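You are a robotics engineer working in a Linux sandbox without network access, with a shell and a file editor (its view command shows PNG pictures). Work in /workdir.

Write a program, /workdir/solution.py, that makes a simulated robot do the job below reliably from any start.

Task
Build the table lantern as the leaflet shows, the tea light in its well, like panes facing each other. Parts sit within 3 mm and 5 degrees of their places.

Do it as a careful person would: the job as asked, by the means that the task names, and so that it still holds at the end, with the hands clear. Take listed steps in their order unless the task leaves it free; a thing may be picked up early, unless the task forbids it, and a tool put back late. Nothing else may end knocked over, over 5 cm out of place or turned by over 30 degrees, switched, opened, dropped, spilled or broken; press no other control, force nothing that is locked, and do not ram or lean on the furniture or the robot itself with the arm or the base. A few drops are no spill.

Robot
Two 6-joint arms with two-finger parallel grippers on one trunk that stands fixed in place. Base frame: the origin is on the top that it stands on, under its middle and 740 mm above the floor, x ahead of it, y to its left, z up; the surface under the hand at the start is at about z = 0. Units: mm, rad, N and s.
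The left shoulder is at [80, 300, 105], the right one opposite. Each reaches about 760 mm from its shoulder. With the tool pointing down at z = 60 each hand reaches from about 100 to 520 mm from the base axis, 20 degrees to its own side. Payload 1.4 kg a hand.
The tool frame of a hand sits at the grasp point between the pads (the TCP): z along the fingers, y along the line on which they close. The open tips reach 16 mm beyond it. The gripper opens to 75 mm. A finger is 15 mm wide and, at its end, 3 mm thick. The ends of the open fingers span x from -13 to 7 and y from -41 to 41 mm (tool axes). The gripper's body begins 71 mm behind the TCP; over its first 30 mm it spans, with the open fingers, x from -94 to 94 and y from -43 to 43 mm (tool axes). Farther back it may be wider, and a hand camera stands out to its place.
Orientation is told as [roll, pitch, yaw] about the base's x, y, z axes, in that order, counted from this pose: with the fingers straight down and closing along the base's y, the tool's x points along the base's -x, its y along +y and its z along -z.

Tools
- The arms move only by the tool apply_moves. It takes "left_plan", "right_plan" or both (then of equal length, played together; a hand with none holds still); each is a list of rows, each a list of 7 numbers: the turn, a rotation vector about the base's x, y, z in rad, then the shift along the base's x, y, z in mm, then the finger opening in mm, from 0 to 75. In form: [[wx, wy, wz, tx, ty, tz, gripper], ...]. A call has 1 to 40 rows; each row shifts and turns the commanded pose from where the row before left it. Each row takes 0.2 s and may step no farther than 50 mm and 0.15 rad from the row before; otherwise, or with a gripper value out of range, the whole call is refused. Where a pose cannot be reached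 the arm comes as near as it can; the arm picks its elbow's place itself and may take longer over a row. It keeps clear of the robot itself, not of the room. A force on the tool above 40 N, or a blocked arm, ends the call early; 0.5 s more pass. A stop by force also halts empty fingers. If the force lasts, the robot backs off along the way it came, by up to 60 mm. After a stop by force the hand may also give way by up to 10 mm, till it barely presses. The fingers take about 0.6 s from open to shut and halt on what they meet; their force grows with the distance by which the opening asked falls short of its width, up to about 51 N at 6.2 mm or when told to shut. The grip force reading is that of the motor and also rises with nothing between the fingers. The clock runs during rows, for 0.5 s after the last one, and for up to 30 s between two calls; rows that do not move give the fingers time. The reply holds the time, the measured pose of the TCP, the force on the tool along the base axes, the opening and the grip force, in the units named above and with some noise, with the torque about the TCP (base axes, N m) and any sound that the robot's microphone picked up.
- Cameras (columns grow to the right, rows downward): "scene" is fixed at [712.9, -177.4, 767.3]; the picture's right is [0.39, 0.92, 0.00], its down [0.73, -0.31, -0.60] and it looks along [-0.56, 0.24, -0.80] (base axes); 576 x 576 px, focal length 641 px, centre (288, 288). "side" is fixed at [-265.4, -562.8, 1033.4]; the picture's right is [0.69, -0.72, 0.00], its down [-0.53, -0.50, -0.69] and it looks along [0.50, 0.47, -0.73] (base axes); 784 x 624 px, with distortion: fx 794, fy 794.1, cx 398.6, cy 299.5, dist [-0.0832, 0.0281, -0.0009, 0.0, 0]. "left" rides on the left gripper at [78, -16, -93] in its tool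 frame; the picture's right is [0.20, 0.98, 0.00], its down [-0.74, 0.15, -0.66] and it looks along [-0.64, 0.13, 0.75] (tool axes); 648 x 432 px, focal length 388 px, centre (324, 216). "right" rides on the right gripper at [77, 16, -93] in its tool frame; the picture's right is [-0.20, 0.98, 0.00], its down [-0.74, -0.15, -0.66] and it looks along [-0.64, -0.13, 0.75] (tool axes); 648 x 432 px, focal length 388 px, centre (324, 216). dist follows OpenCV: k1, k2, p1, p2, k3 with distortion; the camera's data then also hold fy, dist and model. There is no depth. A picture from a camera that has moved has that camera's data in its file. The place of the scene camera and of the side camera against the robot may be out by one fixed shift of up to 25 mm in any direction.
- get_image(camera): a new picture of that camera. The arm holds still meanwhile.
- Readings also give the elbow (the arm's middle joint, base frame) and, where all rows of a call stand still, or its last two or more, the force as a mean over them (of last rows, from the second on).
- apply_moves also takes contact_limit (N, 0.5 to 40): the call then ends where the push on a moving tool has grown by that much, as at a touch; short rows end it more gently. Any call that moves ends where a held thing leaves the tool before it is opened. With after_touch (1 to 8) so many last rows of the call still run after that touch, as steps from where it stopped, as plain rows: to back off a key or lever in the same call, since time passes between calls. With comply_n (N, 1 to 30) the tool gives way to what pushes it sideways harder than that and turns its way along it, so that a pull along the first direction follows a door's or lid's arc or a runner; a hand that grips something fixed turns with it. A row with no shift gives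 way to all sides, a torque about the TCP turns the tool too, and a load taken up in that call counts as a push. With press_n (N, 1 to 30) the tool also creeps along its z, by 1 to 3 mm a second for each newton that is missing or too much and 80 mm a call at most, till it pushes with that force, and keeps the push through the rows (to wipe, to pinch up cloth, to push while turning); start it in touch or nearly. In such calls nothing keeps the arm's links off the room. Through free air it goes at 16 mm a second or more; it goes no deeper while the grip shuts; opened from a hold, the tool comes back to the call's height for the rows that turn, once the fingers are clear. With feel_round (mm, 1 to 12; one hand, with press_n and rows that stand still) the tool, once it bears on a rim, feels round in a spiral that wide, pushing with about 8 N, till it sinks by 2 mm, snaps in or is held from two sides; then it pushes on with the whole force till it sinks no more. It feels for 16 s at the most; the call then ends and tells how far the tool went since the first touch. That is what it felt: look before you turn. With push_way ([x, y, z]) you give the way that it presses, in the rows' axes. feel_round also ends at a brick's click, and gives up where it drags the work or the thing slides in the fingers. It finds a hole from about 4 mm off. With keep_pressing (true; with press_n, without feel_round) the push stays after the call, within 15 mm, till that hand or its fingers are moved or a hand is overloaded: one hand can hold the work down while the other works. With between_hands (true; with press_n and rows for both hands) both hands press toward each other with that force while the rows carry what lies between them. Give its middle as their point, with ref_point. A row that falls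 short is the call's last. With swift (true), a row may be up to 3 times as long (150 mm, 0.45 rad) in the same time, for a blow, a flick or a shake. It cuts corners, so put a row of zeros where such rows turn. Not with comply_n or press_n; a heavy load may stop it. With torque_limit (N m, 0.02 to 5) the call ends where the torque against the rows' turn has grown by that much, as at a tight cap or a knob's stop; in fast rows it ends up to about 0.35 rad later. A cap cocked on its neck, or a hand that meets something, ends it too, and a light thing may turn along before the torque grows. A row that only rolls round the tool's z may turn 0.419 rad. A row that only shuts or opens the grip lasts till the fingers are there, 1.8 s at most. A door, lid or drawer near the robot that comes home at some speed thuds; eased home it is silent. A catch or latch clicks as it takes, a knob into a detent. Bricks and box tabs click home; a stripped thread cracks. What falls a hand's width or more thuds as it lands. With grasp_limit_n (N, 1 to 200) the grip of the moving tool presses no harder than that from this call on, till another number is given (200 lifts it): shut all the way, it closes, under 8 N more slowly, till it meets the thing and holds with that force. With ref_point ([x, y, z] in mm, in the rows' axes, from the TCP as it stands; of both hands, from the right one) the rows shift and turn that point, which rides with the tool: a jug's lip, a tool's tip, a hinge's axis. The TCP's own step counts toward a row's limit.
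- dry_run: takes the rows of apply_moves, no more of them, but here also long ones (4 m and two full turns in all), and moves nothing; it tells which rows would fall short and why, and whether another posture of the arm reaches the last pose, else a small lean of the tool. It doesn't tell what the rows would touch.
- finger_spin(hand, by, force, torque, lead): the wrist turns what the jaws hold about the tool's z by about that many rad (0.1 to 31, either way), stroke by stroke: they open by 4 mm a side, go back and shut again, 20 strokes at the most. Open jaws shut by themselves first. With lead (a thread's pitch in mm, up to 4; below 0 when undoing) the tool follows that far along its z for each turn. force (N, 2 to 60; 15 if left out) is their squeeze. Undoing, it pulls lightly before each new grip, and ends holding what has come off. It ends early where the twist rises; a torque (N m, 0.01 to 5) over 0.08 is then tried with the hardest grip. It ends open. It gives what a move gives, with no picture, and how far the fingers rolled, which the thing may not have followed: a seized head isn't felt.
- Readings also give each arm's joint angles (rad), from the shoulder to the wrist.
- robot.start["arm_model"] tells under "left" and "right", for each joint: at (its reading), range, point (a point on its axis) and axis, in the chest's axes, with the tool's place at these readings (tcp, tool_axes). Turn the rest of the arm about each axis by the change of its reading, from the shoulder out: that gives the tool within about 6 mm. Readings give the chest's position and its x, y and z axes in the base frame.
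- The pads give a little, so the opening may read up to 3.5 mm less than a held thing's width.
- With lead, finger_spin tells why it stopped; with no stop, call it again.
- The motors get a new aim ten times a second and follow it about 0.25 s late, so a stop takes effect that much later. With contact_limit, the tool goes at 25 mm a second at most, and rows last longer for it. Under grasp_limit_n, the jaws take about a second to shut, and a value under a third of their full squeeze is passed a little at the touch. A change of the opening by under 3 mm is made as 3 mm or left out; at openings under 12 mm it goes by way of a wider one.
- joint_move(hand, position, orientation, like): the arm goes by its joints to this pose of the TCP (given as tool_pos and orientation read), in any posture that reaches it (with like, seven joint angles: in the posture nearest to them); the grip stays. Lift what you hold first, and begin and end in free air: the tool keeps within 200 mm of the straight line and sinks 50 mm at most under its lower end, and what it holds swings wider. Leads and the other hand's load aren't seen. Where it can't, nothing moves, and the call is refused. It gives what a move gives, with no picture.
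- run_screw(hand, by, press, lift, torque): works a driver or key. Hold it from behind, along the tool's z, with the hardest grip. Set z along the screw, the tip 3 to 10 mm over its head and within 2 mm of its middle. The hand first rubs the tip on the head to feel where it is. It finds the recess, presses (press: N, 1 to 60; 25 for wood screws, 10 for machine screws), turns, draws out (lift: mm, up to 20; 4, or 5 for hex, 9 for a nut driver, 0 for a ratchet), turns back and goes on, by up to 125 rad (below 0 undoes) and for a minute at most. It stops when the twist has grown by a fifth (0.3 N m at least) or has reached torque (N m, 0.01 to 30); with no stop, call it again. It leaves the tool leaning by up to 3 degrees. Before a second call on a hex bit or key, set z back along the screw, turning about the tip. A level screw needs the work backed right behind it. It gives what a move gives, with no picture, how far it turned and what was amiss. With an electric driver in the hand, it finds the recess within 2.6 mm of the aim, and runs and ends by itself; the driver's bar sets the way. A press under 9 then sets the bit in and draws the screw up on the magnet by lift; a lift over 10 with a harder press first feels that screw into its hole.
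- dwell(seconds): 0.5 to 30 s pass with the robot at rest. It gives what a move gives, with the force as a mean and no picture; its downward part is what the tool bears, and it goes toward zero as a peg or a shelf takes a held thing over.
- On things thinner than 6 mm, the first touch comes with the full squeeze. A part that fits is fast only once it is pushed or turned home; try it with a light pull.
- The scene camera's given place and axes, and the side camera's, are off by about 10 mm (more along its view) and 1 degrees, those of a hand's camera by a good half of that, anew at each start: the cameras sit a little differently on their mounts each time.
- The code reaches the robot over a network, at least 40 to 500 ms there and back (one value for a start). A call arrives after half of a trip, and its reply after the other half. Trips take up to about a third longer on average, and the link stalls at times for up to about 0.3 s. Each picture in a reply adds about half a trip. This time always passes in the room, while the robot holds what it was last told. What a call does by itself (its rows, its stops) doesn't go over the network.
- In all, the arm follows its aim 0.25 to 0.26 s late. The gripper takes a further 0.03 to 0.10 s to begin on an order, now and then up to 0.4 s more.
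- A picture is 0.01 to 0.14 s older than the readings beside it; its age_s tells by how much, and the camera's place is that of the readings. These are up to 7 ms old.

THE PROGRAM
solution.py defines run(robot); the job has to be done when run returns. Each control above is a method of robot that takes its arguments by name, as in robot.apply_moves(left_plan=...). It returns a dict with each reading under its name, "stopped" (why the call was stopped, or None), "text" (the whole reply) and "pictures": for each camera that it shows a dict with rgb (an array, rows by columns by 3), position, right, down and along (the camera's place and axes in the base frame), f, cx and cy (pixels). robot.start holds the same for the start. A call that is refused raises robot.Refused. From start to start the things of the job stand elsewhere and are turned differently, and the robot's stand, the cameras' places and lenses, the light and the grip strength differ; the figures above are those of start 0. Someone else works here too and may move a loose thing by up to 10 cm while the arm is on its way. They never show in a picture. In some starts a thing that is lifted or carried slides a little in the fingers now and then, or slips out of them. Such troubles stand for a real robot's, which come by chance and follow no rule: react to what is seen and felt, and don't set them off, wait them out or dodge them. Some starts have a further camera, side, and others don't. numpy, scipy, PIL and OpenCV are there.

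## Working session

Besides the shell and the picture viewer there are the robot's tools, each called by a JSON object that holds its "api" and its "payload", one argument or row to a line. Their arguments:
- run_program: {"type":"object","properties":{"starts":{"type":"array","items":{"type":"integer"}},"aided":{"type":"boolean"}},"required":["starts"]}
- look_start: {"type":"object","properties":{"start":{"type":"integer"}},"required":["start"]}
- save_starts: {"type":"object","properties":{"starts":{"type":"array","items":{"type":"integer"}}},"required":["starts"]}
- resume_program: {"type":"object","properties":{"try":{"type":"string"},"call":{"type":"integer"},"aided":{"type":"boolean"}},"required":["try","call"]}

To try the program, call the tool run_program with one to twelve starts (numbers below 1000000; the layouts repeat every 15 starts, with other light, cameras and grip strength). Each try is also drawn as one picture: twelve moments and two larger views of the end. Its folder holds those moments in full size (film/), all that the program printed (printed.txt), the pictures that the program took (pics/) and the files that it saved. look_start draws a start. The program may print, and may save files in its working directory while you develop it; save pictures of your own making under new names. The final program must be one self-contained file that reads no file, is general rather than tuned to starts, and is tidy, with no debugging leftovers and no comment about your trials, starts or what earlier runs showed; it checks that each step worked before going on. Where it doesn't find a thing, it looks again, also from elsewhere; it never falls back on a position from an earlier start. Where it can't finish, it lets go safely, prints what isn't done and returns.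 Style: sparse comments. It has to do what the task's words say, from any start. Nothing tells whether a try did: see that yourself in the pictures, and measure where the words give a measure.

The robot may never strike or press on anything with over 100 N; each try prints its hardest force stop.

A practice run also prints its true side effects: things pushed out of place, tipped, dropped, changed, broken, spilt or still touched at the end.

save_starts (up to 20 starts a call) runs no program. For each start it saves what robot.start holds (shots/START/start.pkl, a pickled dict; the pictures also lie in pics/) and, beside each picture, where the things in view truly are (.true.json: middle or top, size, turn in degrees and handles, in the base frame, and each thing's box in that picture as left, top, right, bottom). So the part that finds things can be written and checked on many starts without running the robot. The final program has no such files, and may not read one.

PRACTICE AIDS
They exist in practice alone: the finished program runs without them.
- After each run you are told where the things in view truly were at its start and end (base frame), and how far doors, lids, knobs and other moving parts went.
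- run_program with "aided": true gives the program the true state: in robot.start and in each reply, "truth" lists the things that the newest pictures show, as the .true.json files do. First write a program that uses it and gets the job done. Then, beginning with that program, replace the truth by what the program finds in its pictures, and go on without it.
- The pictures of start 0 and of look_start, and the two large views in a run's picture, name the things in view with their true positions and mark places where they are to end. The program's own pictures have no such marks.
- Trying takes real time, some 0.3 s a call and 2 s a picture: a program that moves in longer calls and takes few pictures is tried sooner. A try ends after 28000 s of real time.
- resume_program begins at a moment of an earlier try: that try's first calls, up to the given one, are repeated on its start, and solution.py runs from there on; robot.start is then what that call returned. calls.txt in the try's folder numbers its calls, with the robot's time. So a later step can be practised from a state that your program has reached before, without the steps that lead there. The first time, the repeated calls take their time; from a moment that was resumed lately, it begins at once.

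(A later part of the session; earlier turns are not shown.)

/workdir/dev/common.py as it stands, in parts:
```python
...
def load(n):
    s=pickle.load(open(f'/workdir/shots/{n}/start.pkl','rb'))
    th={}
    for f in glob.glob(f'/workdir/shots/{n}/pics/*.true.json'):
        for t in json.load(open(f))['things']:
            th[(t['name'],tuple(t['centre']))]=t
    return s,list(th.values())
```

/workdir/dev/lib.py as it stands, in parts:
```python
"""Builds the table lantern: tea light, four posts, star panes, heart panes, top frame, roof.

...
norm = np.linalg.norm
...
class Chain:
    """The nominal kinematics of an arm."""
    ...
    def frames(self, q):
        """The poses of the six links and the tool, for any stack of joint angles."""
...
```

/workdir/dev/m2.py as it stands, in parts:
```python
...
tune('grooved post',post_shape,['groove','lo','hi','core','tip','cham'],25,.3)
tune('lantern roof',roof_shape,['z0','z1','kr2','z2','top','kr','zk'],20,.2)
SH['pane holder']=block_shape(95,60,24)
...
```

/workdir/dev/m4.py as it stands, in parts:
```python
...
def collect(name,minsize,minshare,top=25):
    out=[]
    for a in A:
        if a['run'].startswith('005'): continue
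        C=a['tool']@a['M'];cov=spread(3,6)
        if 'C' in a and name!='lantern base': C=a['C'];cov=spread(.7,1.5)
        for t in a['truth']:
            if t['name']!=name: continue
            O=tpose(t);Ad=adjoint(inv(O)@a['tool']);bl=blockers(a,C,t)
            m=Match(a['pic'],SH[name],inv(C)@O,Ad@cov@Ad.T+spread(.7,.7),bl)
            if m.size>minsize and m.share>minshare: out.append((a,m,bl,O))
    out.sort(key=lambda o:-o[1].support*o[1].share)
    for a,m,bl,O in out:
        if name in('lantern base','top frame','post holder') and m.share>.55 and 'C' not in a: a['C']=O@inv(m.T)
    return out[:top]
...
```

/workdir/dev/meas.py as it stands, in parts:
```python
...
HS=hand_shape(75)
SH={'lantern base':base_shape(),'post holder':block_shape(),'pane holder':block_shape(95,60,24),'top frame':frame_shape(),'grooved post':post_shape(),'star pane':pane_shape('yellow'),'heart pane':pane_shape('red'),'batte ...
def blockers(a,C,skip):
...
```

```bash
cd /workdir; cat dev/src/c_parts.py dev/src/d_match.py
```

```text
# ---------------------------------------------------------------- the kit, in mm

PITCH = 52.0
BASE_TOP = 20.0
WELL_DEPTH = 6.0
POST_LENGTH = 132.0
TENON = 11.0
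SHOULDER = BASE_TOP + POST_LENGTH - 2 * TENON
FRAME_HEIGHT = 16.0
PLUG = 8.0


def slab(half, low, high):
    return [square(half, z, radius=4) for z in (low, high)]


def base_shape():
    shape = Shape("wood")
    shape.loft(slab(66, 2.2, BASE_TOP))
    for corner in CORNERS:
        shape.hollow(square(5.25, BASE_TOP, corner * PITCH))
    shape.hollow(circle(19.8, BASE_TOP))
    return shape.done()


def holder_shape(half, height):
    shape = Shape("wood")
    shape.loft(slab(half, 2.1, height))
    return shape.done()


def frame_shape():
    shape = Shape("wood")
    outside = slab(66, 0, FRAME_HEIGHT)
    shape.loft(outside, solid=False)
    for z, up in ((0, -1), (FRAME_HEIGHT, 1)):
        shape.hollow(square(40, z), CREASE, up)
        for corner in CORNERS:
            shape.hollow(square(5.5, z, corner * PITCH), RIM, up)
    for k in range(4):
        bar = np.vstack([np.roll(outside[0], -4 * k - 1, 0)[:6], np.roll(square(40, 0), -k, 0)[:2]])
        shape.solid(np.vstack([bar, bar + UP * FRAME_HEIGHT]))
    return shape.done()


def post_shape():
    """A square core with pointed ends and four ribs; the grooves between them flare at the top."""
    shape = Shape("wood")
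    low, high = TENON, POST_LENGTH - TENON
    shape.loft([square(3, 0), square(5, 3), square(5, POST_LENGTH - 3), square(3, POST_LENGTH)])
    rib = [(x, y, z) for z, side in ((low, 2), (high - 3, 2), (high, 3.5)) for x in (side, 9) for y in (side, 9)]
    X, Y = np.eye(3)[:2]
    lines = [((9, 9, low), (9, 9, high), X, Y, CREASE),
             ((9, 2, high - 3), (9, 2, low), X, -Y, RIM), ((2, 9, low), (2, 9, high - 3), Y, -X, RIM),
             ((9, 2, low), (9, 9, low), X, -UP, CREASE), ((9, 9, low), (2, 9, low), Y, -UP, CREASE),
             ((9, 3.5, high), (9, 9, high), UP, X, CREASE), ((9, 9, high), (3.5, 9, high), UP, Y, CREASE)]
    for k in range(4):
        T = place(yaw=k * np.pi / 2)
        shape.solid(apply(T, rib))
        for *vectors, kind in lines:
            shape.edge(*apply(T, vectors), kind)
    return shape.done([[(-9, -9, low), (9, 9, high)], [(-5, -5, 0), (5, 5, POST_LENGTH)]])


def pane_shape(stuff, figure):
    shape = Shape(stuff)
    shape.loft([square((46, 1.5), 0), square((46, 1.5), 108)])
    for side in (-1, 1):
        outline = np.c_[figure[:, 0] * side, np.full(len(figure), 1.5 * side), figure[:, 1]]
        for a, b in zip(outline, np.roll(outline, -1, 0)):
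            shape.edge(a, b, [0, side, 0], [0, side, 0], PRINT)
    return shape.done()


def star_figure():
    turns, radii = np.pi / 2 + np.arange(10) * np.pi / 5, np.tile([34.0, 14.3], 5)
    return np.c_[radii * np.cos(turns), 56.4 + radii * np.sin(turns)]


def heart_figure():
    turns = np.linspace(-32, 151, 10) * DEG
    lobe = np.c_[14.85 + 17 * np.cos(turns), 66.6 + 17 * np.sin(turns)]
    return np.vstack([[0, 25.0], lobe, lobe[-2::-1] * [-1, 1]])


def light_shape():
    shape = Shape("white")
    shape.loft([circle(19, 0.3), circle(19, 16.5)])
    shape.solid(np.vstack([circle(3, 16, 8), circle(5, 25, 8), circle(1, 37, 8)]))
    return shape.done()


def roof_shape():
    shape = Shape("blue")
    shape.loft([square(60, PLUG), square(60, 12.2), square(14, 32.2)])
    shape.loft([circle(r, z, 20) for r, z in ((11, 32.2), (13, 38.5), (13, 54), (11.5, 56))], stuff="wood")
    shape.solid(np.vstack([square(37, 0), square(39, PLUG)]))
    return shape.done()


def leaflet_shape():
    """The sloping board, from the middle of its lower edge."""
    shape = Shape("white")
    left, right, slope = np.array([0.0, 210, 1]), np.array([0.0, -210, 1]), np.array([122.0, 0, 262])
    face = np.cross(slope, left - right)
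    shape.edge(left, right, face, -UP, OUTLINE)
    shape.edge(right, right + slope, face, -face, OUTLINE)
    shape.edge(left + slope, left, face, -face, OUTLINE)
    shape.solid([end + way for end in (left, right) for way in (0 * slope, slope, [190, 0, 0])])
    return shape.done([[right + slope * t, left + slope * (t + 1 / 6) + [60, 0, 0]] for t in np.arange(6) / 6])


SHAPES = {"base": base_shape(), "post holder": holder_shape(60, 22), "pane holder": holder_shape((60, 95), 24),
          "frame": frame_shape(), "roof": roof_shape(), "tea light": light_shape(), "leaflet": leaflet_shape(),
          "post": post_shape(), "star pane": pane_shape("yellow", star_figure()),
          "heart pane": pane_shape("red", heart_figure())}


# ---------------------------------------------------------------- the gripper, in tool axes

FINGER = np.array([[-48, 2.2, -31.4], [-18, 0.13, 1.53], [-5, 0.08, 15.76], [5.64, 0.11, 15.78],
                   [6, 2.82, 15.92], [6.2, 7.56, -11.46], [6.25, 23.6, -50]])


def on_finger(points, side, gap):
    return (np.asarray(points, float) + [0, gap / 2, 0]) * [1, side, 1]


def finger_outline(gap):
    shape = Shape("dark")
    for side in (-1, 1):
        line = on_finger(FINGER, side, gap)[::-side]
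        for a, b in zip(line, line[1:]):
            shape.edge(a, b, [1, 0, 0], [-1, 0, 0], OUTLINE)
    shape.solid(np.vstack([square((43, 56), z, (-44, 0)) for z in (-101, -71)]))
    return shape.done()


@functools.cache
def hand_shape(gap, camera=None):
    shape = Shape("dark")
    knuckle = [(6.2, 0.8, -11.5), (6.2, 7.6, -11.5), (-30, 0.8, -11.5), (-30, 5, -11.5)]
    tip = [(x, y, 15.9) for x in (-5, 6) for y in (0, 2.8)]
    root = [(6.3, 25, -53), (6.3, 26, -67), (6.3, 4, -67), (-10, 26, -75), (-88, 4, -75), (-88, 26, -75)]
    for side in (-1, 1):
        shape.solid(on_finger(tip + knuckle, side, gap))
        shape.solid(on_finger(root + knuckle, side, gap))
    shape.solid(np.vstack([square((43, 56 + gap / 2), z, (-44, 0)) for z in (-101, -71)]))
    if camera:
        shape.solid(np.vstack([square(36, z, (-44, 0)) for z in (-260, -101)]))
        shape.solid(np.vstack([lattice((20, 20, 20), 40) + camera, [(-20, 0, -135)]]))
    return shape.done()


@functools.cache
def hand_balls(gap, camera):
    """Balls (centre, radius) that fill the gripper and its camera."""
    balls = [(-44, 0, -125, 34), (camera[0] + 8, camera[1], camera[2] - 8, 24)]
    balls += [(x, camera[1] / 2, -122, 14) for x in (0, 25, 50)]
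    for side in (-1, 1):
        for z, radius in ((14, 2.2), (9.5, 2.6), (4, 3.2), (-3, 4), (-12, 5.2), (-24, 8), (-40, 12), (-58, 16)):
            far = min(-5, -19 + 0.9 * z) + radius * 0.7
            for x in np.linspace(far, 6.5 - radius * 0.8, int((6 - far) / (2 * radius)) + 2):
                balls.append((x, side * (gap / 2 + radius * 0.9), z, radius))
        balls += [(x, side * y, -87, 20) for x in (-15, -44, -73) for y in (14, 28 + gap / 4, 41 + gap / 2)]
    return np.array(balls, float)


# ---------------------------------------------------------------- pictures

def likeness(colours, stuff):
    """How much each colour looks like a material, from 0 to 1."""
    r, g, b = np.moveaxis(np.asarray(colours, np.float32) + 5, -1, 0)
    warm, deep = np.log(r / g), np.log(g / b)
    if stuff == "table":
        return ramp(-warm, 0.0, 0.08) * ramp(deep, 0.0, 0.1)
    if stuff == "wood":
        return ramp(warm, 0.03, 0.14) * ramp(deep, 0.12, 0.26)
    if stuff == "yellow":
        return ramp(warm, 0.03, 0.14) * ramp(deep, 0.25, 0.5)
    if stuff == "red":
        return ramp(warm - deep, 0.05, 0.25) * ramp(warm, 0.15, 0.3)
    if stuff == "blue":
        return ramp(-deep, 0.05, 0.2) * ramp(-warm, 0.05, 0.2)
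    if stuff == "white":
        return ramp(warm, -0.1, -0.02) * ramp(-deep, -0.36, -0.24) * ramp(g, 60, 95)
    return ramp(-np.abs(deep - warm), -0.36, -0.2) * ramp(-g, -150, -110) * ramp(-warm, -0.36, -0.26)


class Picture:
    def __init__(self, data):
        self.f = data["f"]
        self.centre = np.array([data["cx"], data["cy"]]) - 0.5
        axes = np.array([data["right"], data["down"], data["along"]]).T
        self.told = pose(Rotation.from_matrix(axes).as_matrix(), data["position"])
        self.rgb = cv2.GaussianBlur(np.asarray(data["rgb"], np.float32), (0, 0), 0.6)
        self.size = np.array(self.rgb.shape[1::-1])

    def project(self, P):
        return self.f * P[..., :2] / np.maximum(P[..., 2:], 1.0) + self.centre

    def shows(self, P, border=3):
        uv = self.project(P)
        return (P[..., 2] > 15) & (uv > border).all(-1) & (uv < self.size - 1 - border).all(-1)

    def at(self, uv):
        flat = uv.reshape(len(uv), -1, 2).astype(np.float32)
        colours = cv2.remap(self.rgb, flat, None, cv2.INTER_LINEAR, borderMode=cv2.BORDER_REPLICATE)
        return colours.reshape(uv.shape[:-1] + (3,))


class Stretches:
    """The visible edges of a shape at a pose in the camera's axes, cut into short stretches."""

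    def __init__(self, picture, shape, T, blockers, step=12.0):
        eye = inv(T)[:3, 3]
        E = shape.edges
        to_eye = eye - (E[:, :3] + E[:, 3:6]) / 2
        first, second = (E[:, 6:9] * to_eye).sum(1) > 0, (E[:, 9:12] * to_eye).sum(1) > 0
        use = np.flatnonzero(np.where(E[:, 12] == OUTLINE, first ^ second, first | second))
        way = E[use, 3:6] - E[use, :3]
        pixels = norm(np.cross(way, to_eye[use]), axis=1) / (to_eye[use] ** 2).sum(1) * picture.f
        counts = np.clip(np.round(pixels / step), 1, 24).astype(int)
        index, parts = np.repeat(use, counts), np.repeat(counts, counts)
        order = np.arange(len(index)) - np.repeat(np.cumsum(counts) - counts, counts)
        way = np.repeat(way, counts, 0) / parts[:, None]
        P = E[index, :3] + way * (order[:, None] + 0.5)
        C = apply(T, P)
        along = picture.project(apply(T, P + way / 2)) - picture.project(apply(T, P - way / 2))
        length = norm(along, axis=1)
        keep = np.flatnonzero(picture.shows(C, 5) & (length > 2.5))
        keep = keep[~shape.hides(eye, P[keep], -0.12)]
        for other, U, grow in blockers:
            keep = keep[~other.hides(inv(U)[:3, 3], apply(inv(U), C[keep]), grow)]
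        uv = picture.project(C)
        along /= np.maximum(length, 1e-6)[:, None]
        out = np.c_[-along[:, 1], along[:, 0]] * np.where(first[index], 1, -1)[:, None]
        kind = np.where((first ^ second)[index] & (E[index, 12] != RIM), OUTLINE, E[index, 12])
        kind[(kind == RIM) & ~first[index]] = OUTLINE

        # A crease right beside another edge can't be told from it.
        gap = uv[keep][None] - uv[keep][:, None]
        beside = ((np.abs((gap * out[keep][:, None]).sum(2)) < 3.5) & (norm(gap, axis=2) < step)
                  & (np.abs(along[keep] @ along[keep].T) > 0.98) & (index[keep][None] != index[keep][:, None]))
        keep = keep[~(beside.any(1) & (kind[keep] == CREASE))]

        self.picture = picture
        self.P, self.uv, self.along, self.out = P[keep], uv[keep], along[keep], out[keep]
        self.length, self.kind, self.index = length[keep], kind[keep], index[keep]
        self.stuff = E[self.index, 13].astype(int)
        self.worth = np.sqrt(np.minimum(self.length / step, 1)) * np.where(self.kind == CREASE, 0.4, 1.0)

    def slopes(self, T):
        """Offsets of the stretches along their normals at pose T, and how they change with a nudge."""
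        C = apply(T, self.P)
        across = np.c_[self.out, -(self.out * C[:, :2]).sum(1) / C[:, 2]] * (self.picture.f / C[:, 2:])
        across = across @ T[:3, :3]
        return ((self.picture.project(C) - self.uv) * self.out).sum(1), np.c_[np.cross(self.P, across), across]

    def search(self, reach, most=6):
        """The likeliest colour steps on each normal: their offsets and weights."""
        span = int(reach.max()) + 4
        offsets = np.arange(-span, span + 1.0)
        sideways = np.linspace(-0.33, 0.33, 5) * np.minimum(self.length, 14)[:, None]
        uv = (self.uv[:, None, None] + self.out[:, None, None] * offsets[:, None, None]
              + (self.along[:, None] * sideways[..., None])[:, None])
        profile = self.picture.at(uv).mean(2)
        change = profile[:, 2:] - profile[:, :-2]
        steep = norm(change, axis=2)
        before, mid, after = steep[:, 1:-3], steep[:, 2:-2], steep[:, 3:-1]
        inner, outer = (profile[:, :-6] + profile[:, 1:-5] * 3) / 4, (profile[:, 6:] + profile[:, 5:-1] * 3) / 4
        contrast = mid / (norm(profile[:, 3:-3], axis=2) + 40)
        weight = contrast ** 2 / (contrast ** 2 + 0.05 ** 2) * (0.7 + 0.3 * ramp(contrast, 0.05, 0.25))
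        inside, outside = np.zeros_like(weight), np.zeros_like(weight)
        for s in np.unique(self.stuff):
            rows = self.stuff == s
            inside[rows], outside[rows] = likeness(inner[rows], STUFFS[s]), likeness(outer[rows], STUFFS[s])
        darker = change[:, 2:-2].sum(2) < 0
        kind = self.kind[:, None]
        weight *= (0.1 + 0.9 * inside) * np.select(
            [kind == RIM, kind == CREASE, kind == PRINT],
            [darker * (1 - 0.7 * likeness(outer, "table")), 0.1 + 0.9 * outside, change[:, 2:-2, 2] > 0],
            1 - 0.35 * outside)
        weight *= (mid >= before) & (mid > after) & (np.abs(offsets[3:-3]) <= reach[:, None])
        where = offsets[3:-3] + np.clip((after - before) / np.maximum(2 * (2 * mid - before - after), 1e-6), -0.5, 0.5)
        best = np.argsort(-weight, axis=1)[:, :most]
        self.found, self.weight = np.take_along_axis(where, best, 1), np.take_along_axis(weight, best, 1)

    def pull(self, offsets, width):
        """For given offsets: how well each stretch is borne out, and the way to its colour step."""
        miss = self.found - offsets[..., None]
        fit = self.weight * np.exp(-0.5 * (miss / width) ** 2)
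        best = fit.argmax(-1)[..., None]
        return np.take_along_axis(fit, best, -1)[..., 0], np.take_along_axis(miss, best, -1)[..., 0]


class Match:
    """The pose of a shape in a picture, near a guess with a given covariance."""

    def __init__(self, picture, shape, guess, cov, blockers=(), tries=240):
        self.T, self.support, self.share, self.size = guess, 0.0, 0.0, 0.0
        self.guess, self.stiff = guess, np.linalg.inv(cov)
        for stage in range(4):
            edges = Stretches(picture, shape, self.T, blockers)
            self.size = edges.worth.sum()
            if len(edges.P) < 6:
                self.support = self.share = 0.0
                return
            J = edges.slopes(self.T)[1]
            sigma = np.sqrt(np.einsum("ni,ij,nj->n", J, cov, J))
            edges.search(np.clip(3 * sigma + 3, 4, (45, 12, 4, 4)[stage]), 6 if stage < 2 else 3)
            before = self.T
            if stage < 2:
                self.T = self.T @ nudge(self.best_draw(edges, J, cov, tries // (1 + stage)))
            self.settle(edges)
            if stage and np.abs(J @ between(before, self.T)).max() < 1:
                break

    def best_draw(self, edges, J, cov, tries):
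        """Draws poses that each meet a few colour steps exactly and keeps the best supported one."""
        home = between(self.T, self.guess)
        x, S = np.tile(home, (tries, 1)), np.tile(cov, (tries, 1, 1))
        odds = edges.weight[:, 0] * edges.worth / np.sqrt(np.bincount(edges.index)[edges.index]) + 1e-9
        for i in RNG.choice(len(J), (12, tries), p=odds / odds.sum()):
            gain = np.einsum("hij,hj->hi", S, J[i])
            var = (gain * J[i]).sum(1) + 0.5
            miss = edges.found[i] - (J[i] * x).sum(1)[:, None]
            chance = np.cumsum(edges.weight[i] ** 2 * np.exp(-0.4 * miss ** 2 / var[:, None]), 1)
            pick = (chance < (RNG.random(tries) * (chance[:, -1] + 0.03))[:, None]).sum(1)
            gain *= (pick < miss.shape[1])[:, None]
            x += gain * (miss[np.arange(tries), pick % miss.shape[1]] / var)[:, None]
            S -= gain[:, :, None] * gain[:, None] / var[:, None, None]
        x[0] = 0

        def merit(x, width):
            return edges.pull(x @ J.T, width)[0] @ edges.worth - 0.3 * (((x - home) @ self.stiff) * (x - home)).sum(1)

        x = x[np.argsort(-merit(x, 1.8))[:16]]
        for width in (2.5, 1.8, 1.2, 1.0):
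            fit, miss = edges.pull(x @ J.T, width)
            fit = fit * edges.worth * 2
            A = (J.T * fit[:, None]) @ J + self.stiff
            x += np.linalg.solve(A, ((fit * miss) @ J - (x - home) @ self.stiff)[..., None])[..., 0]
        return x[merit(x, 0.9).argmax()]

    def settle(self, edges):
        # Stretches of one edge share their error, so a long edge counts less than its length.
        trust = edges.worth / (0.3 ** 2 + 0.15 ** 2 * np.bincount(edges.index)[edges.index])
        for width in (1.3, 1.0, 0.8, 0.8):
            offsets, J = edges.slopes(self.T)
            fit, miss = edges.pull(offsets, width)
            self.info = (J.T * fit * trust) @ J
            drive = (fit * trust * miss) @ J
            step = np.linalg.solve(self.info + self.stiff, drive + self.stiff @ between(self.T, self.guess))
            self.T, self.drive = self.T @ nudge(step), drive - self.info @ step
        self.edges, self.fit, self.miss = edges, fit, miss
        self.support = fit @ edges.worth
        self.share = self.support / self.size
```

```bash
cd /workdir; cat dev/src/e_belief.py dev/src/f_arm.py; cat dev/common.py dev/dv.py dev/mont.py; cat dev/probe_lib.py
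```

```text
# ---------------------------------------------------------------- the estimate

class Unknown:
    """A pose or a vector whose error the filter tracks."""

    def __init__(self, belief, value, cov):
        self.belief, self.value = belief, value
        self.span = slice(len(belief.cov), len(belief.cov) + len(cov))
        belief.cov = block_diag(belief.cov, cov)
        belief.unknowns.append(self)
        self.prior = cov

    def shift(self, step):
        self.value = self.value @ nudge(step) if self.value.ndim == 2 else self.value + step

    def loosen(self, cov):
        self.belief.cov[self.span, self.span] += cov

    def fade(self, keep, cov):
        """Keeps only a share of what was known, and fills up with the given uncertainty."""
        self.belief.cov[self.span] *= keep
        self.belief.cov[:, self.span] *= keep
        self.loosen(cov * (1 - keep ** 2))

    def reset(self, value, cov):
        self.value, self.prior = value, cov
        self.fade(0, cov)


class Belief:
    def __init__(self):
        self.cov, self.unknowns = np.zeros((0, 0)), []

    def fuse(self, H, info, drive):
        """Takes in a measurement of H times the errors, given in information form."""
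        cross = self.cov @ H.T
        gain = cross @ np.linalg.inv(np.eye(len(H)) + info @ H @ cross)
        self.cov -= gain @ info @ cross.T
        self.cov = (self.cov + self.cov.T) / 2
        step = gain @ drive
        for unknown in self.unknowns:
            unknown.shift(step[unknown.span])


class Body:
    """Something that rides on a parent (the table if None) at an uncertain offset."""

    def __init__(self, belief, parent, offset, cov):
        self.belief, self.parent, self.offset = belief, parent, Unknown(belief, offset, cov)

    def pose(self):
        return self.parent.pose() @ self.offset.value if self.parent else self.offset.value

    def slope(self):
        if self.parent:
            H = adjoint(inv(self.offset.value)) @ self.parent.slope()
        else:
            H = np.zeros((6, len(self.belief.cov)))
        H[:, self.offset.span] += np.eye(6)
        return H

    def seen_from(self, other):
        """The pose in the other's axes, and how it depends on the errors."""
        T = inv(other.pose()) @ self.pose()
        return T, self.slope() - adjoint(inv(T)) @ other.slope()

    def move_to(self, parent):
        self.offset.value, H = self.seen_from(parent) if parent else (self.pose(), self.slope())
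        self.parent = parent
        F = np.eye(len(self.belief.cov))
        F[self.offset.span] = H
        self.belief.cov = F @ self.belief.cov @ F.T


class Part(Body):
    def __init__(self, belief, kind, parent, offset, cov):
        super().__init__(belief, parent, offset, cov)
        self.kind, self.shape = kind, SHAPES[kind]
        self.seat = None
        self.lost = False

    def middle(self):
        return apply(self.pose(), self.shape.middle)


# ---------------------------------------------------------------- arms

def read_pose(reply, side):
    return pose(Rotation.from_euler("xyz", reply[side + "_orientation"]).as_matrix() @ DOWN, reply[side + "_tool_pos"])


class Chain:
    """The nominal kinematics of an arm."""

    AXES = (2, 1, 1, 1, 0, 2)

    def __init__(self, model, chest):
        points, axes = np.array(model["point"])[JOINTS] + chest, np.array(model["axis"])[JOINTS]
        tool = pose(Rotation.from_matrix(np.transpose(model["tool_axes"])).as_matrix(), np.add(model["tcp"], chest))
        wrist = points[5] + axes[5] * ((points[4] - points[5]) @ axes[5])
        self.foot = np.r_[points[0, :2], 0]
        self.lengths = norm([points[2] - points[1], points[3] - points[2], wrist - points[3]], axis=1)
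        self.shoulder = np.array([norm(points[1, :2] - points[0, :2]), 0, points[1, 2]])
        self.links = [self.foot, self.shoulder, *np.outer(self.lengths, UP), np.zeros(3)]
        self.reach = -apply(inv(tool), wrist)
        q = self.solve(tool)
        signs = np.sign([F[:3, k] @ axis for F, k, axis in zip(self.frames(q), self.AXES, axes)])
        room = (np.array(model["range"])[JOINTS] - np.array(model["at"])[JOINTS, None]) * signs[:, None]
        self.low, self.high = q + room.min(1), q + room.max(1)

    def frames(self, q):
        """The poses of the six links and the tool, for any stack of joint angles."""
        T, out = np.eye(4), []
        for j, k in enumerate(self.AXES):
            S = np.broadcast_to(place(*self.links[j]), q.shape[:-1] + (4, 4)).copy()
            a, b = (k + 1) % 3, (k + 2) % 3
            S[..., a, a] = S[..., b, b] = np.cos(q[..., j])
            S[..., b, a] = np.sin(q[..., j])
            S[..., a, b] = -S[..., b, a]
            T = T @ S
            out.append(T)
        return out + [T @ place(*self.reach)]

    def tool(self, q):
        return self.frames(q)[-1]

    def solve(self, T):
        upper, fore, drop = self.lengths
        x, y, z = np.moveaxis(T[..., :3, 3] - T[..., :3, :3] @ self.reach - self.foot, -1, 0)
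        turn = np.arctan2(y, x)
        c, s = np.cos(turn)[..., None], np.sin(turn)[..., None]
        ahead, across = c * T[..., 0, :3] + s * T[..., 1, :3], c * T[..., 1, :3] - s * T[..., 0, :3]
        pitch = np.arctan2(ahead[..., 2], T[..., 2, 2]) % (2 * np.pi)
        r, z = np.hypot(x, y) - self.shoulder[0] - drop * np.sin(pitch), z - self.shoulder[2] - drop * np.cos(pitch)
        elbow = np.arccos(np.clip((r * r + z * z - upper ** 2 - fore ** 2) / (2 * upper * fore), -1, 1))
        lift = np.arctan2(r, z) - np.arctan2(fore * np.sin(elbow), upper + fore * np.cos(elbow))
        return np.stack([turn, lift, elbow, pitch - lift - elbow, -np.arcsin(np.clip(across[..., 2], -1, 1)),
                         np.arctan2(across[..., 0], across[..., 1])], -1)

    def room(self, q):
        """The angle left to the nearest joint limit or singular posture."""
        limits = np.minimum(q - self.low, self.high - q).min(-1)
        return np.minimum(limits, np.minimum(q[..., 2] - 0.45, 1.25 - np.abs(q[..., 4])))

    def jacobian(self, q):
        *links, T = self.frames(q)
        axes = np.array([F[:3, k] for F, k in zip(links, self.AXES)])
        levers = T[:3, 3] - np.array([F[:3, 3] for F in links])
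        return np.vstack([(axes @ T[:3, :3]).T, (np.cross(axes, levers) @ T[:3, :3]).T])


import pickle,json,glob,numpy as np
def load(n):
    s=pickle.load(open(f'/workdir/shots/{n}/start.pkl','rb'))
    th={}
    for f in glob.glob(f'/workdir/shots/{n}/pics/*.true.json'):
        for t in json.load(open(f))['things']:
            th[(t['name'],tuple(t['centre']))]=t
    return s,list(th.values())
import pickle,time,glob
from mont import mont
np.set_printoptions(precision=2,suppress=True,linewidth=200)
def rp(r,h): return pose(Rotation.from_euler('xyz', r[h + '_orientation']).as_matrix() @ DOWN, r[h + '_tool_pos'])
def shots(run):
    L=pickle.load(open(f'/workdir/runs/{run}/log.pkl','rb'));m=L[0][1];prev=m;out=[]
    for tag,r in L[1:]:
        if 'clock' in r: prev=m;m=r
        else:
            for h,p in r['pictures'].items():
                if h in HANDS: out.append(dict(tag=tag,h=h,data=p,pic=Picture(p),r=m,prev=prev,truth=r['truth'],start=L[0][1],run=run))
    return out
def tpose(t): return place(t['centre'][0],t['centre'][1],t['foot_top_z'][0],t['yaw']*DEG)
def draw(pic,ms,sc=2,gam=.8):
    im=cv2.resize(np.clip(255*(pic.rgb[...,::-1]/255)**gam,0,255).astype('uint8'),None,fx=sc,fy=sc,interpolation=cv2.INTER_CUBIC)
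    for m in ms:
        if not hasattr(m,'edges'): continue
        e=m.edges;uv=pic.project(apply(m.T,e.P))
        for u,a,l,f in zip(uv,e.along,e.length,m.fit):
            q=[tuple((((u+s*a*l*.3)+.5)*sc*16-8).astype(int).tolist()) for s in(-1,1)]
            cv2.line(im,*q,(0,255,0) if f>.4 else (255,255,0) if f>.15 else (0,0,255),1,cv2.LINE_AA,4)
    return im
import sys,cv2,numpy as np,os
def mont(fs,out='/workdir/dev/v.png',cols=2,sc=1.0):
    ims=[cv2.imread(f) if isinstance(f,str) else f for f in fs]
    h,w=ims[0].shape[:2]; h=int(h*sc); w=int(w*sc)
    ims=[cv2.resize(i,(w,h),interpolation=cv2.INTER_CUBIC if sc>1 else cv2.INTER_AREA) for i in ims]
    for i,f in zip(ims,fs):
        if isinstance(f,str): cv2.putText(i,os.path.basename(f)[:-4],(4,14),0,.5,(0,255,255),1)
    while len(ims)%cols: ims.append(ims[0]*0)
    cv2.imwrite(out,np.vstack([np.hstack(ims[i:i+cols]) for i in range(0,len(ims),cols)]))
if __name__=='__main__':
    mont(sys.argv[3:],cols=int(sys.argv[1]),sc=float(sys.argv[2]))
import pickle, time, os
def read_pose(r, side):
    return pose(Rot.from_euler('xyz', r[side + '_orientation']).as_matrix() @ DOWN, r[side + '_tool_pos'])
class Rig:
    def __init__(s, robot):
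        s.robot = robot; s.r = robot.start; s.log = [('start', robot.start)]
        s.cmd = {h: read_pose(s.r, h) for h in ('left', 'right')}
        s.gap = {h: s.r[h + '_finger_gap'] for h in ('left', 'right')}
    def rows(s, h, G, step=30, ang=.12):
        C = s.cmd[h]; w = logr(G[:3, :3] @ C[:3, :3].T); d = G[:3, 3] - C[:3, 3]
        n = int(max(1, np.ceil(np.linalg.norm(d) / step), np.ceil(np.linalg.norm(w) / ang)))
        return [[*(w / n), *(d / n), min(75, s.gap[h])]] * n
    def move(s, h, G, tag='', step=30, **kw):
        rows = np.array(s.rows(h, G, step)).tolist()
        t = time.time()
        s.r = s.robot.apply_moves(**{h + '_plan': rows}, **kw)
        s.cmd[h] = G.copy(); T = read_pose(s.r, h)
        print(tag, h, 'err', (T[:3, 3] - G[:3, 3]).round(1), np.degrees(logr(T[:3, :3] @ G[:3, :3].T)).round(1), 'F', s.r[h + '_force'], s.r['stopped'], list(s.r['pictures']), 'clk', s.r['clock'], 'rt %.1f' % (time.time() - t))
        s.log.append((tag, s.r)); return T
    def pic(s, cam, tag=''):
        t = time.time(); r = s.robot.get_image(camera=cam); s.log.append(('pic ' + tag, r)); print('pic', cam, 'rt %.1f' % (time.time() - t)); return r
    def save(s):
        pickle.dump(s.log, open('log.pkl', 'wb'))
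```

```bash
cd /workdir; cat dev/p5.py; cat dev/kin.py | head -120; cat dev/fing.py; ls runs runs/006_start3 | head -40
```

```text
def run(robot):
    import pickle
    s=robot.start;h='left';K=Chain(s['arm_model'][h],s['chest position']);T=read_pose(s,h)
    out=[]
    q0=K.solve(pose(tool_axes(.3,.4),[330,380,180]));A=K.tool(q0)
    def row(a,b): return [*rotvec(b[:3,:3]@a[:3,:3].T).tolist(),*(b[:3,3]-a[:3,3]).tolist(),75]
    n=0
    while n<400:
        G=pose(tool_axes(RNG.uniform(-1.9,1.9),RNG.uniform(-.3,1.2),RNG.uniform(-1,1)*(n%2)),[60+RNG.uniform(100,330),300,RNG.uniform(10,260)])
        q=K.solve(G)
        if K.room(q)<.05 or q[2]<1.6:continue
        n+=1;r=robot.dry_run(left_plan=[row(T,A),row(A,G)]);out.append((q,r['text']))
        if n<3:print(r)
    pickle.dump(out,open('dry.pkl','wb'))
import numpy as np
from scipy.spatial.transform import Rotation as Rot
DOWN = np.diag([-1.0, 1.0, -1.0])
def rv(v): return Rot.from_rotvec(v).as_matrix()
def logr(R): return Rot.from_matrix(R).as_rotvec()
def pose(R, p):
    T = np.eye(4); T[:3, :3] = R; T[:3, 3] = p; return T
def toolR(az, lean, roll=0):
    return rv([0, 0, np.radians(az)]) @ rv([0, -np.radians(lean), 0]) @ rv([0,0,np.radians(roll)]) @ DOWN
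class Kin:
    def __init__(s, m, chest):
        k = [0, 1, 3, 4, 5, 6]
        s.at = np.array(m['at'])[k]; s.rng = np.array(m['range'])[k]
        s.pt = np.array(m['point'])[k] + chest; s.ax = np.array(m['axis'])[k]
        s.ax /= np.linalg.norm(s.ax, axis=1)[:, None]
        s.T0 = pose(Rot.from_matrix(np.array(m['tool_axes']).T).as_matrix(), np.array(m['tcp']) + chest)
    def fk(s, q, jac=False):
        T = np.eye(4); A = []; P = []
        for i in range(6):
            A.append(T[:3, :3] @ s.ax[i]); P.append(T[:3, :3] @ s.pt[i] + T[:3, 3])
            R = rv(s.ax[i] * (q[i] - s.at[i])); T = T @ pose(R, s.pt[i] - R @ s.pt[i])
        T = T @ s.T0
        if not jac: return T
        A = np.array(A); P = np.array(P)
        return T, np.vstack([A.T, np.cross(A, T[:3, 3] - P).T]), P
    def ik(s, G, q=None):
        q = s.at.copy() if q is None else np.array(q, float)
        W = np.array([200, 200, 200, 1, 1, 1.])
        for _ in range(60):
            T, J, _ = s.fk(q, True)
            e = np.r_[logr(G[:3, :3] @ T[:3, :3].T), G[:3, 3] - T[:3, 3]] * W
            if np.linalg.norm(e) < .01: break
            J = J * W[:, None]
            d = np.linalg.solve(J.T @ J + 10 * np.eye(6), J.T @ e)
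            q = q + d * min(1, .3 / np.abs(d).max())
        m = np.minimum(q - s.rng[:, 0], s.rng[:, 1] - q)
        return q, (m.min() if np.linalg.norm(e) < 1 else -9)
for f in ('src/a_geom.py','src/b_shape.py','parts0.py','src/d_match.py','dv.py'): exec(open(f).read())
from common import load
from scipy.optimize import least_squares
MOUNT={'left':pose(rot(np.array([-34.35,-27.94,74.72])*DEG),[78.45,-15,-92.8]),'right':pose(rot(np.array([-29.49,-36.24,96.81])*DEG),[77,15.2,-93.1])}
V0=np.array([[-50,.7,-46],[-28,.4,-11],[-7.5,.2,12.8],[2.6,.2,12.6],[2.4,2.9,13.5],[2.4,8,-13.3],[0,27.3,-50.8]])
S=[]
for n in range(20):
    s,_=load(n)
    for h in HANDS: S.append(dict(pic=Picture(s['pictures'][h]),h=h,gap=75,key=(n,h)))
for n in (3,8,10):
    A=shots(f'006_start{n}')
    for i,a in enumerate(A):
        gap=a['r'][a['h']+'_finger_gap']
        if a['tag']=='gap' and gap>10 or i%8==7 and gap>10: S.append(dict(pic=a['pic'],h=a['h'],gap=gap,key=(n,a['h'])))
def shape(V,gap,h):
    s=Shape('dark');s.solid(square(1,500).tolist()+[[0,0,501]]);ids=[]
    for f,sg in enumerate((-1,1)):
        P=(V[f]+[0,gap/2,0])*[1,sg,1]
        for k in range(len(P)-1):
            if k<3 and gap/2-sg*MOUNT[h][1,3]<8: continue
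            a,b=P[k],P[k+1]
            if sg>0:a,b=b,a
            s.edge(a,b,[1,0,0],[-1,0,0],OUTLINE);ids.append((f,k))
    s.ids=np.array(ids);return s.done()
V=np.array([V0,V0]);keys=sorted(set(s['key'] for s in S));X={k:np.zeros(6) for k in keys}
for it in range(4):
    obs=[];sh=[]
    for s in S:
        q=shape(V,s['gap'],s['h']);T=inv(MOUNT[s['h']]@nudge(X[s['key']]))
        m=Match(s['pic'],q,inv(MOUNT[s['h']]),spread(.7,4));s['m']=m;sh.append(m.share)
        e=Stretches(s['pic'],q,m.T,());e.search(np.full(len(e.P),9 if it<2 else 4));fit,miss=e.pull(np.zeros(len(e.P)),6 if it<2 else 2)
        k=fit>.4;obs.append((s,q.ids[e.index[k]],e.uv[k]+e.out[k]*miss[k,None]))
    def res(x):
        W=x[:42].reshape(2,7,3);Y=x[42:].reshape(-1,6);r=[((W-V0)/[6,2,6]).ravel()*.3,(Y/np.r_[[.4*DEG]*3,3,3,3]).ravel()*.5,(W[0,1:5]-W[1,1:5]).ravel(),(W[:,2:4,1]).ravel()*5]
        for s,ids,uv in obs:
            T=inv(MOUNT[s['h']]@nudge(Y[keys.index(s['key'])]))
            U=s['pic'].project(apply(T,(W+[0,s['gap']/2,0])*np.array([[1,-1,1],[1,1,1]])[:,None]))
            a,b=U[ids[:,0],ids[:,1]],U[ids[:,0],ids[:,1]+1];d=(b-a)/norm(b-a,axis=1)[:,None]
            r.append((uv-a)[:,0]*d[:,1]-(uv-a)[:,1]*d[:,0])
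        return np.concatenate(r)
    x=np.r_[V.ravel(),np.ravel([X[k] for k in keys])]
    for _ in range(4):
        r=res(x);J=np.array([(res(x+1e-5*d)-r)/1e-5 for d in np.eye(len(x))]).T;w=1/(1+(r/.7)**2);w[:42+240+16]=1
        x-=np.linalg.solve((J.T*w)@J,(J.T*w)@r)
    V=x[:42].reshape(2,7,3);Y=x[42:].reshape(-1,6);X=dict(zip(keys,Y))
    print(it,np.median(abs(res(x))),np.percentile(sh,[0,10,50]))
print(V.round(2).tolist());print(Y.std(0)/np.r_[[DEG]*3,1,1,1],Y[::2].mean(0),Y[1::2].mean(0),abs(Y).max(0))
pickle.dump((V,X),open('fing.pkl','wb'))
mont([draw(s['pic'],[s['m']],1) for s in [S[i] for i in np.argsort(sh)[[0,1,2,30]]]],cols=2)
runs:
002_start1
003_start0
004_start3
005_start10
006_start10
006_start3
006_start8
007_start3

runs/006_start3:
calls.txt
film
film.png
log.pkl
pics
printed.txt
solution.py
```

```bash
cd /workdir/dev; python3 mont.py 2 1.0 ../start0/pics/000_left.png ../start0/pics/000_right.png ../start0/pics/000_scene.png ../start0/pics/000_side.png
```

```text
(no output)
```

View /workdir/dev/v.png

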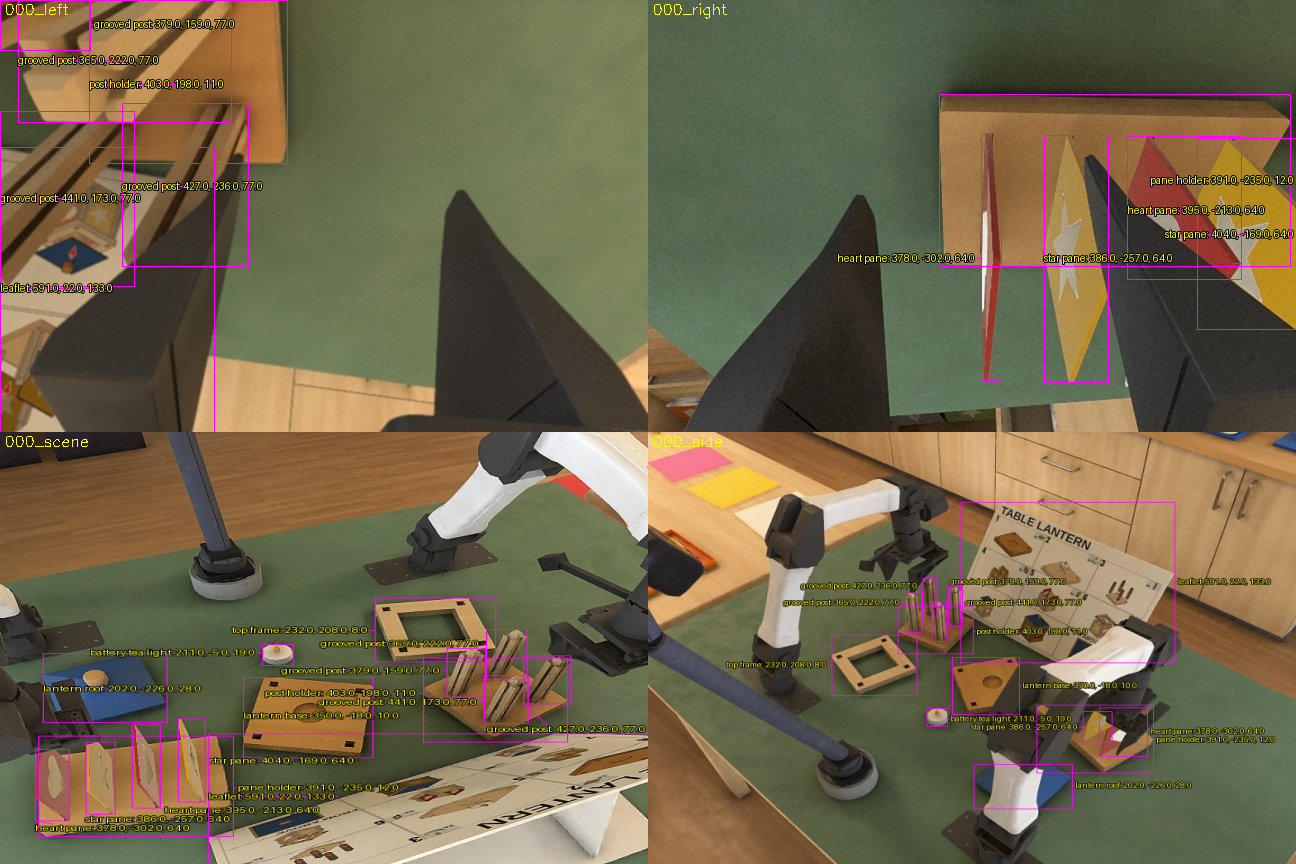

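```bash
cd /workdir/dev; cat > t1.py <<'E'
exec(open('lib.py').read())
import pickle,collections,re
from common import load
np.set_printoptions(precision=2,suppress=True,linewidth=200)
D=pickle.load(open('../runs/007_start3/dry.pkl','rb'))
c=collections.Counter(re.sub(r'[-\d.]+','#',t)[:200] for q,t in D)
for k,v in c.items(): print(v,k)
Q=np.array([q for q,t in D]);ok=np.array(['every row' in t for q,t in D])
print(ok.mean())
for lo in np.arange(1.6,2.8,.1):
    m=(Q[:,2]>=lo)&(Q[:,2]<lo+.1)
    print('%.1f'%lo,'ok max q3',np.sort(Q[m&ok,3])[-3:],'bad min',np.sort(Q[m&~ok,3])[:4], 'q1 of ok',Q[m&ok,1].min(initial=9).round(2))
for n in range(15):
    s,th=load(n);o=[]
    for nm in ('lantern base','post holder','pane holder','battery tea light','top frame','lantern roof','leaflet'):
        t=[x for x in th if x['name']==nm]
        o.append('%4d %4d %4d'%(t[0]['centre'][0],t[0]['centre'][1],(t[0].get('yaw',0)+45)%90-45) if t else '     none     ')
    print(n,' |'.join(o))
E
python3 t1.py
```

```text
361 every row is in reach
37 left hand would fall short: row # (row #: the arm would meet the robot's body; short by # mm and # rad; no clear posture reaches the last pose from here; it does with the tool turned by [#, #, #] rad 
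2 left hand would fall short: row # (row #: the arm would meet the robot's body; short by # mm and # rad; no clear posture reaches the last pose from here)
0.9025
1.6 ok max q3 [1.68 1.71 1.71] bad min [] q1 of ok -0.75
1.7 ok max q3 [1.66 1.72 1.72] bad min [] q1 of ok -0.98
1.8 ok max q3 [1.7  1.71 1.71] bad min [] q1 of ok -0.93
1.9 ok max q3 [1.71 1.71 1.72] bad min [] q1 of ok -1.18
2.0 ok max q3 [1.63 1.64 1.67] bad min [] q1 of ok -1.18
2.1 ok max q3 [1.45 1.53 1.53] bad min [1.29 1.29 1.32 1.42] q1 of ok -1.06
2.2 ok max q3 [1.38 1.4  1.53] bad min [1.27 1.34 1.37 1.38] q1 of ok -0.8
2.3 ok max q3 [1.22 1.25 1.33] bad min [1.07 1.11 1.12 1.22] q1 of ok -1.05
2.4 ok max q3 [0.68 0.73 1.11] bad min [0.73 0.84 1.29 1.41] q1 of ok -0.82
2.5 ok max q3 [0.84 0.86 1.24] bad min [0.82 0.94 0.98 1.  ] q1 of ok -0.99
2.6 ok max q3 [0.19 0.21 0.8 ] bad min [0.95 1.23 1.59] q1 of ok -0.85
2.7 ok max q3 [-0.5  -0.27] bad min [] q1 of ok -0.41
0  350  -18  -31 | 403  198   13 | 391 -235  -11 | 211   -5   -7 | 232  208  -14 | 202 -226    1 | 591   22    1
1  319   12  -30 | 397  208   -6 | 408 -250    0 | 177   -3  -21 | 105  122   -5 | 128 -120    7 | 605    2   -2
2  332   10   22 | 397  229    2 | 402 -234   -9 | 199  -18    0 | 106  122   -6 | 188 -180   30 | 607  -17   -3
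3  329   26    3 | 392  212    8 | 390 -180   -1 | 161    7    9 | 158  144   -9 | 103 -115   -8 | 610  102   -2
4  380  -17    2 | 450  181    6 | 454 -198   -2 | 267 -127   -9 | 273  209   -1 | 145 -134  -35 | 640  115   -1
5  306   -4   17 | 370  197    6 | 384 -226    0 | 241 -133  -35 | 187  173   -1 | 125 -138   -7 | 582  -13    3
6  314   -5   -9 | 421  221   10 | 408 -212    1 | 157   48    1 | 244  182  -20 | 198 -206   20 | 590  -95   -2
7  351   23   20 | 383  231    4 | 391 -210    4 | 210  -96    4 | 212  224  -13 | 210 -202    7 | 600   74   -3
8  356   -6  -12 | 377  186   -8 | 367 -216   -2 | 176  -10   22 | 141  132  -23 | 157 -147   -2 | 582   29    7
9  345    1    6 | 457  189   31 | 453 -209    7 | 296 -112   15 | 287  163    0 | 148 -137  -34 | 660  -17   -1
10  338    5   -3 | 376  215   11 | 402 -184    7 | 170  -52   -9 | 149  126   20 | 226 -232  -38 | 607  -16    0
11  366   49    1 | 452  209   12 | 441 -166  -13 | 195   -4    7 | 188  162    9 | 176 -106    1 | 661   75    2
12  338    6   -4 | 385  204   36 | 381 -182    4 | 163   11    1 | 198  220  -10 | 202 -155  -17 | 594   48   -2
13  327   38    5 | 393  197    3 | 382 -173   -9 | 168   39   -4 | 232  208   -4 | 173 -148  -26 | 587   51    1
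14  366  -28   -3 | 444  183   16 | 444 -267    2 | 192  -77   18 | 232  155  -26 | 209 -215  -19 | 654  -43    0
```

```bash
cd /workdir/dev; cat > t1.py <<'E'
exec(open('lib.py').read())
import pickle,collections,re
from common import load
np.set_printoptions(precision=1,suppress=True,linewidth=200)
D=pickle.load(open('../runs/007_start3/dry.pkl','rb'))
Q=np.array([q for q,t in D]);ok=np.array(['every row' in t for q,t in D])
s,_=load(3);K=Chain(s['arm_model']['left'],s['chest position'])
print(K.shoulder,K.foot,K.lengths,K.reach,K.low,K.high)
F=K.frames(Q)
def tr(T,p): return T[:,:3,:3]@np.array(p,float)+T[:,:3,3]
def seg(P,A,B):
    t=np.clip(((P-A)*(B-A)).sum(1)/((B-A)**2).sum(1),0,1);return norm(A+(B-A)*t[:,None]-P,axis=1)
for p in ([86,-15,-101],[100,-15,-110],[78,-15,-93]):
  cam=tr(F[6],p)
  d=seg(cam,F[1][:,:3,3],F[2][:,:3,3])
  print(np.sort(d[~ok])[::-1][:14],np.sort(d[ok])[:14])
loc=np.einsum('nji,nj->ni',F[1][:,:3,:3],cam-F[1][:,:3,3])
for i in np.argsort(d)[:60]: print(ok[i],d[i].round(),loc[i],re.findall(r'short by ([\d.]+)',D[i][1]))
E
python3 t1.py
```

```text
[ 20.    0.  105.1] [ 60. 300.   0.] [264.1 252.2  74. ] [ 44.    0.  166.3] [-3.  -1.5 -0.2 -1.3 -1.5 -2.1] [2.6 2.1 2.8 1.8 1.5 2.1]
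[224.  180.1 153.2 145.6 144.7 143.7 130.2 129.1 124.  109.1 108.4 106.1 103.6 102.3] [46.5 51.9 53.4 58.1 59.2 64.6 69.  69.1 69.9 70.4 70.9 71.3 71.5 72.8]
[239.2 193.6 166.  156.3 155.7 154.1 139.4 138.5 135.5 121.2 120.2 114.8 113.  111.8] [38.4 47.  51.1 51.7 55.8 57.2 57.6 59.4 60.4 61.3 62.1 63.  64.2 67.4]
[214.2 171.2 145.5 139.3 137.5 136.6 127.5 122.6 117.3 103.1 102.3 101.7 100.   99.3] [49.3 49.9 54.5 63.9 64.6 66.6 66.9 69.6 70.2 72.6 74.8 75.4 76.4 76.6]
False 11.0 [10.8 -2.  32.5] ['68.0']
False 30.0 [  0.  -27.5 -11.1] ['60.0']
False 35.0 [ 20.1  20.3 -20.8] ['40.0']
False 46.0 [ 34.  -24.4 -18.6] ['33.0']
False 47.0 [  8.7 -43.  -15.7] ['46.0']
True 49.0 [41.1 27.1 58.2] []
False 50.0 [49.5 -5.1 20.7] ['25.0']
True 50.0 [49.7 -4.4 83.3] []
False 50.0 [47.3 16.7 24.2] ['20.0']
False 51.0 [ 37.4 -34.4  16.6] ['13.0']
False 52.0 [50.7 12.   6.6] ['16.0']
False 52.0 [ 47.6 -20.7  -6.8] ['14.0']
True 55.0 [ 36.3 -40.7  42.9] []
False 57.0 [-23.6  49.5 -16.4] ['75.0']
False 59.0 [ 23.9 -24.4 -47.7] ['22.0']
False 63.0 [-11.2 -14.2 -60.8] ['45.0']
False 64.0 [-46.2  37.4 -22.5] ['111.0']
False 64.0 [48.8 40.7 22.3] ['13.0']
True 64.0 [63.8  3.2 13.2] []
False 64.0 [-35.9 -26.  -46.1] ['83.0']
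True 65.0 [ 50.8 -39.9  42.7] []
False 65.0 [-20.1  59.2 -19. ] ['64.0']
True 67.0 [ 57.5 -33.6  84.5] []
True 67.0 [58.6 32.3 44.9] []
True 70.0 [ 38.8  55.4 -16.7] []
True 70.0 [50.4 48.9 17.1] []
False 71.0 [ 32.7 -16.8 -61.1] ['23.0']
False 72.0 [  9.3 -20.1 -68.2] ['54.0']
True 73.0 [ 66.6 -28.9  46.6] []
False 73.0 [-57.6  35.6 -27. ] ['103.0']
True 75.0 [74.3  8.6 84.9] []
True 75.0 [ 54.3 -52.3   6.6] []
True 76.0 [ 52.6 -55.4   2.3] []
True 77.0 [ 69.1 -33.1  27.4] []
True 78.0 [ 70.3 -34.7  32. ] []
True 79.0 [ 45.2 -63.1 -16.4] []
True 80.0 [79.5  1.  15.4] []
True 81.0 [ 48.6 -21.6 -61.4] []
True 82.0 [ 38.3  -8.  -72.2] []
False 83.0 [ 26.3  13.7 -77. ] ['40.0']
True 83.0 [ 37.3  71.8 -16.2] []
True 83.0 [ 74.2 -36.8  35.1] []
False 83.0 [ -1.8   8.7 -82.9] ['38.0']
True 84.0 [ 67.4 -32.8 -38.8] []
True 85.0 [83.5 13.2 42.8] []
False 85.0 [22.9 82.3  2.9] ['19.0']
True 86.0 [ 79.6 -33.5   4.9] []
True 90.0 [ 89.1  -1.8 -15.9] []
True 91.0 [83.7 35.2 44.7] []
True 91.0 [90.9 -2.1 45.8] []
True 91.0 [  0.1 -17.3 -89.3] []
False 92.0 [  2.8 -45.4 -79.7] ['7.0']
True 92.0 [ 71.7 -58.4  27.2] []
True 93.0 [62.2 68.9 17.4] []
True 93.0 [ 40.4 -74.8 -37.4] []
True 94.0 [ 89.   -3.4 -28.6] []
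True 94.0 [93.4  4.9 98.4] []
True 94.0 [90.3 24.5 57.2] []
True 94.0 [ 53.1 -77.3  37.5] []
True 94.0 [ 77.6 -39.8 -34.6] []
```

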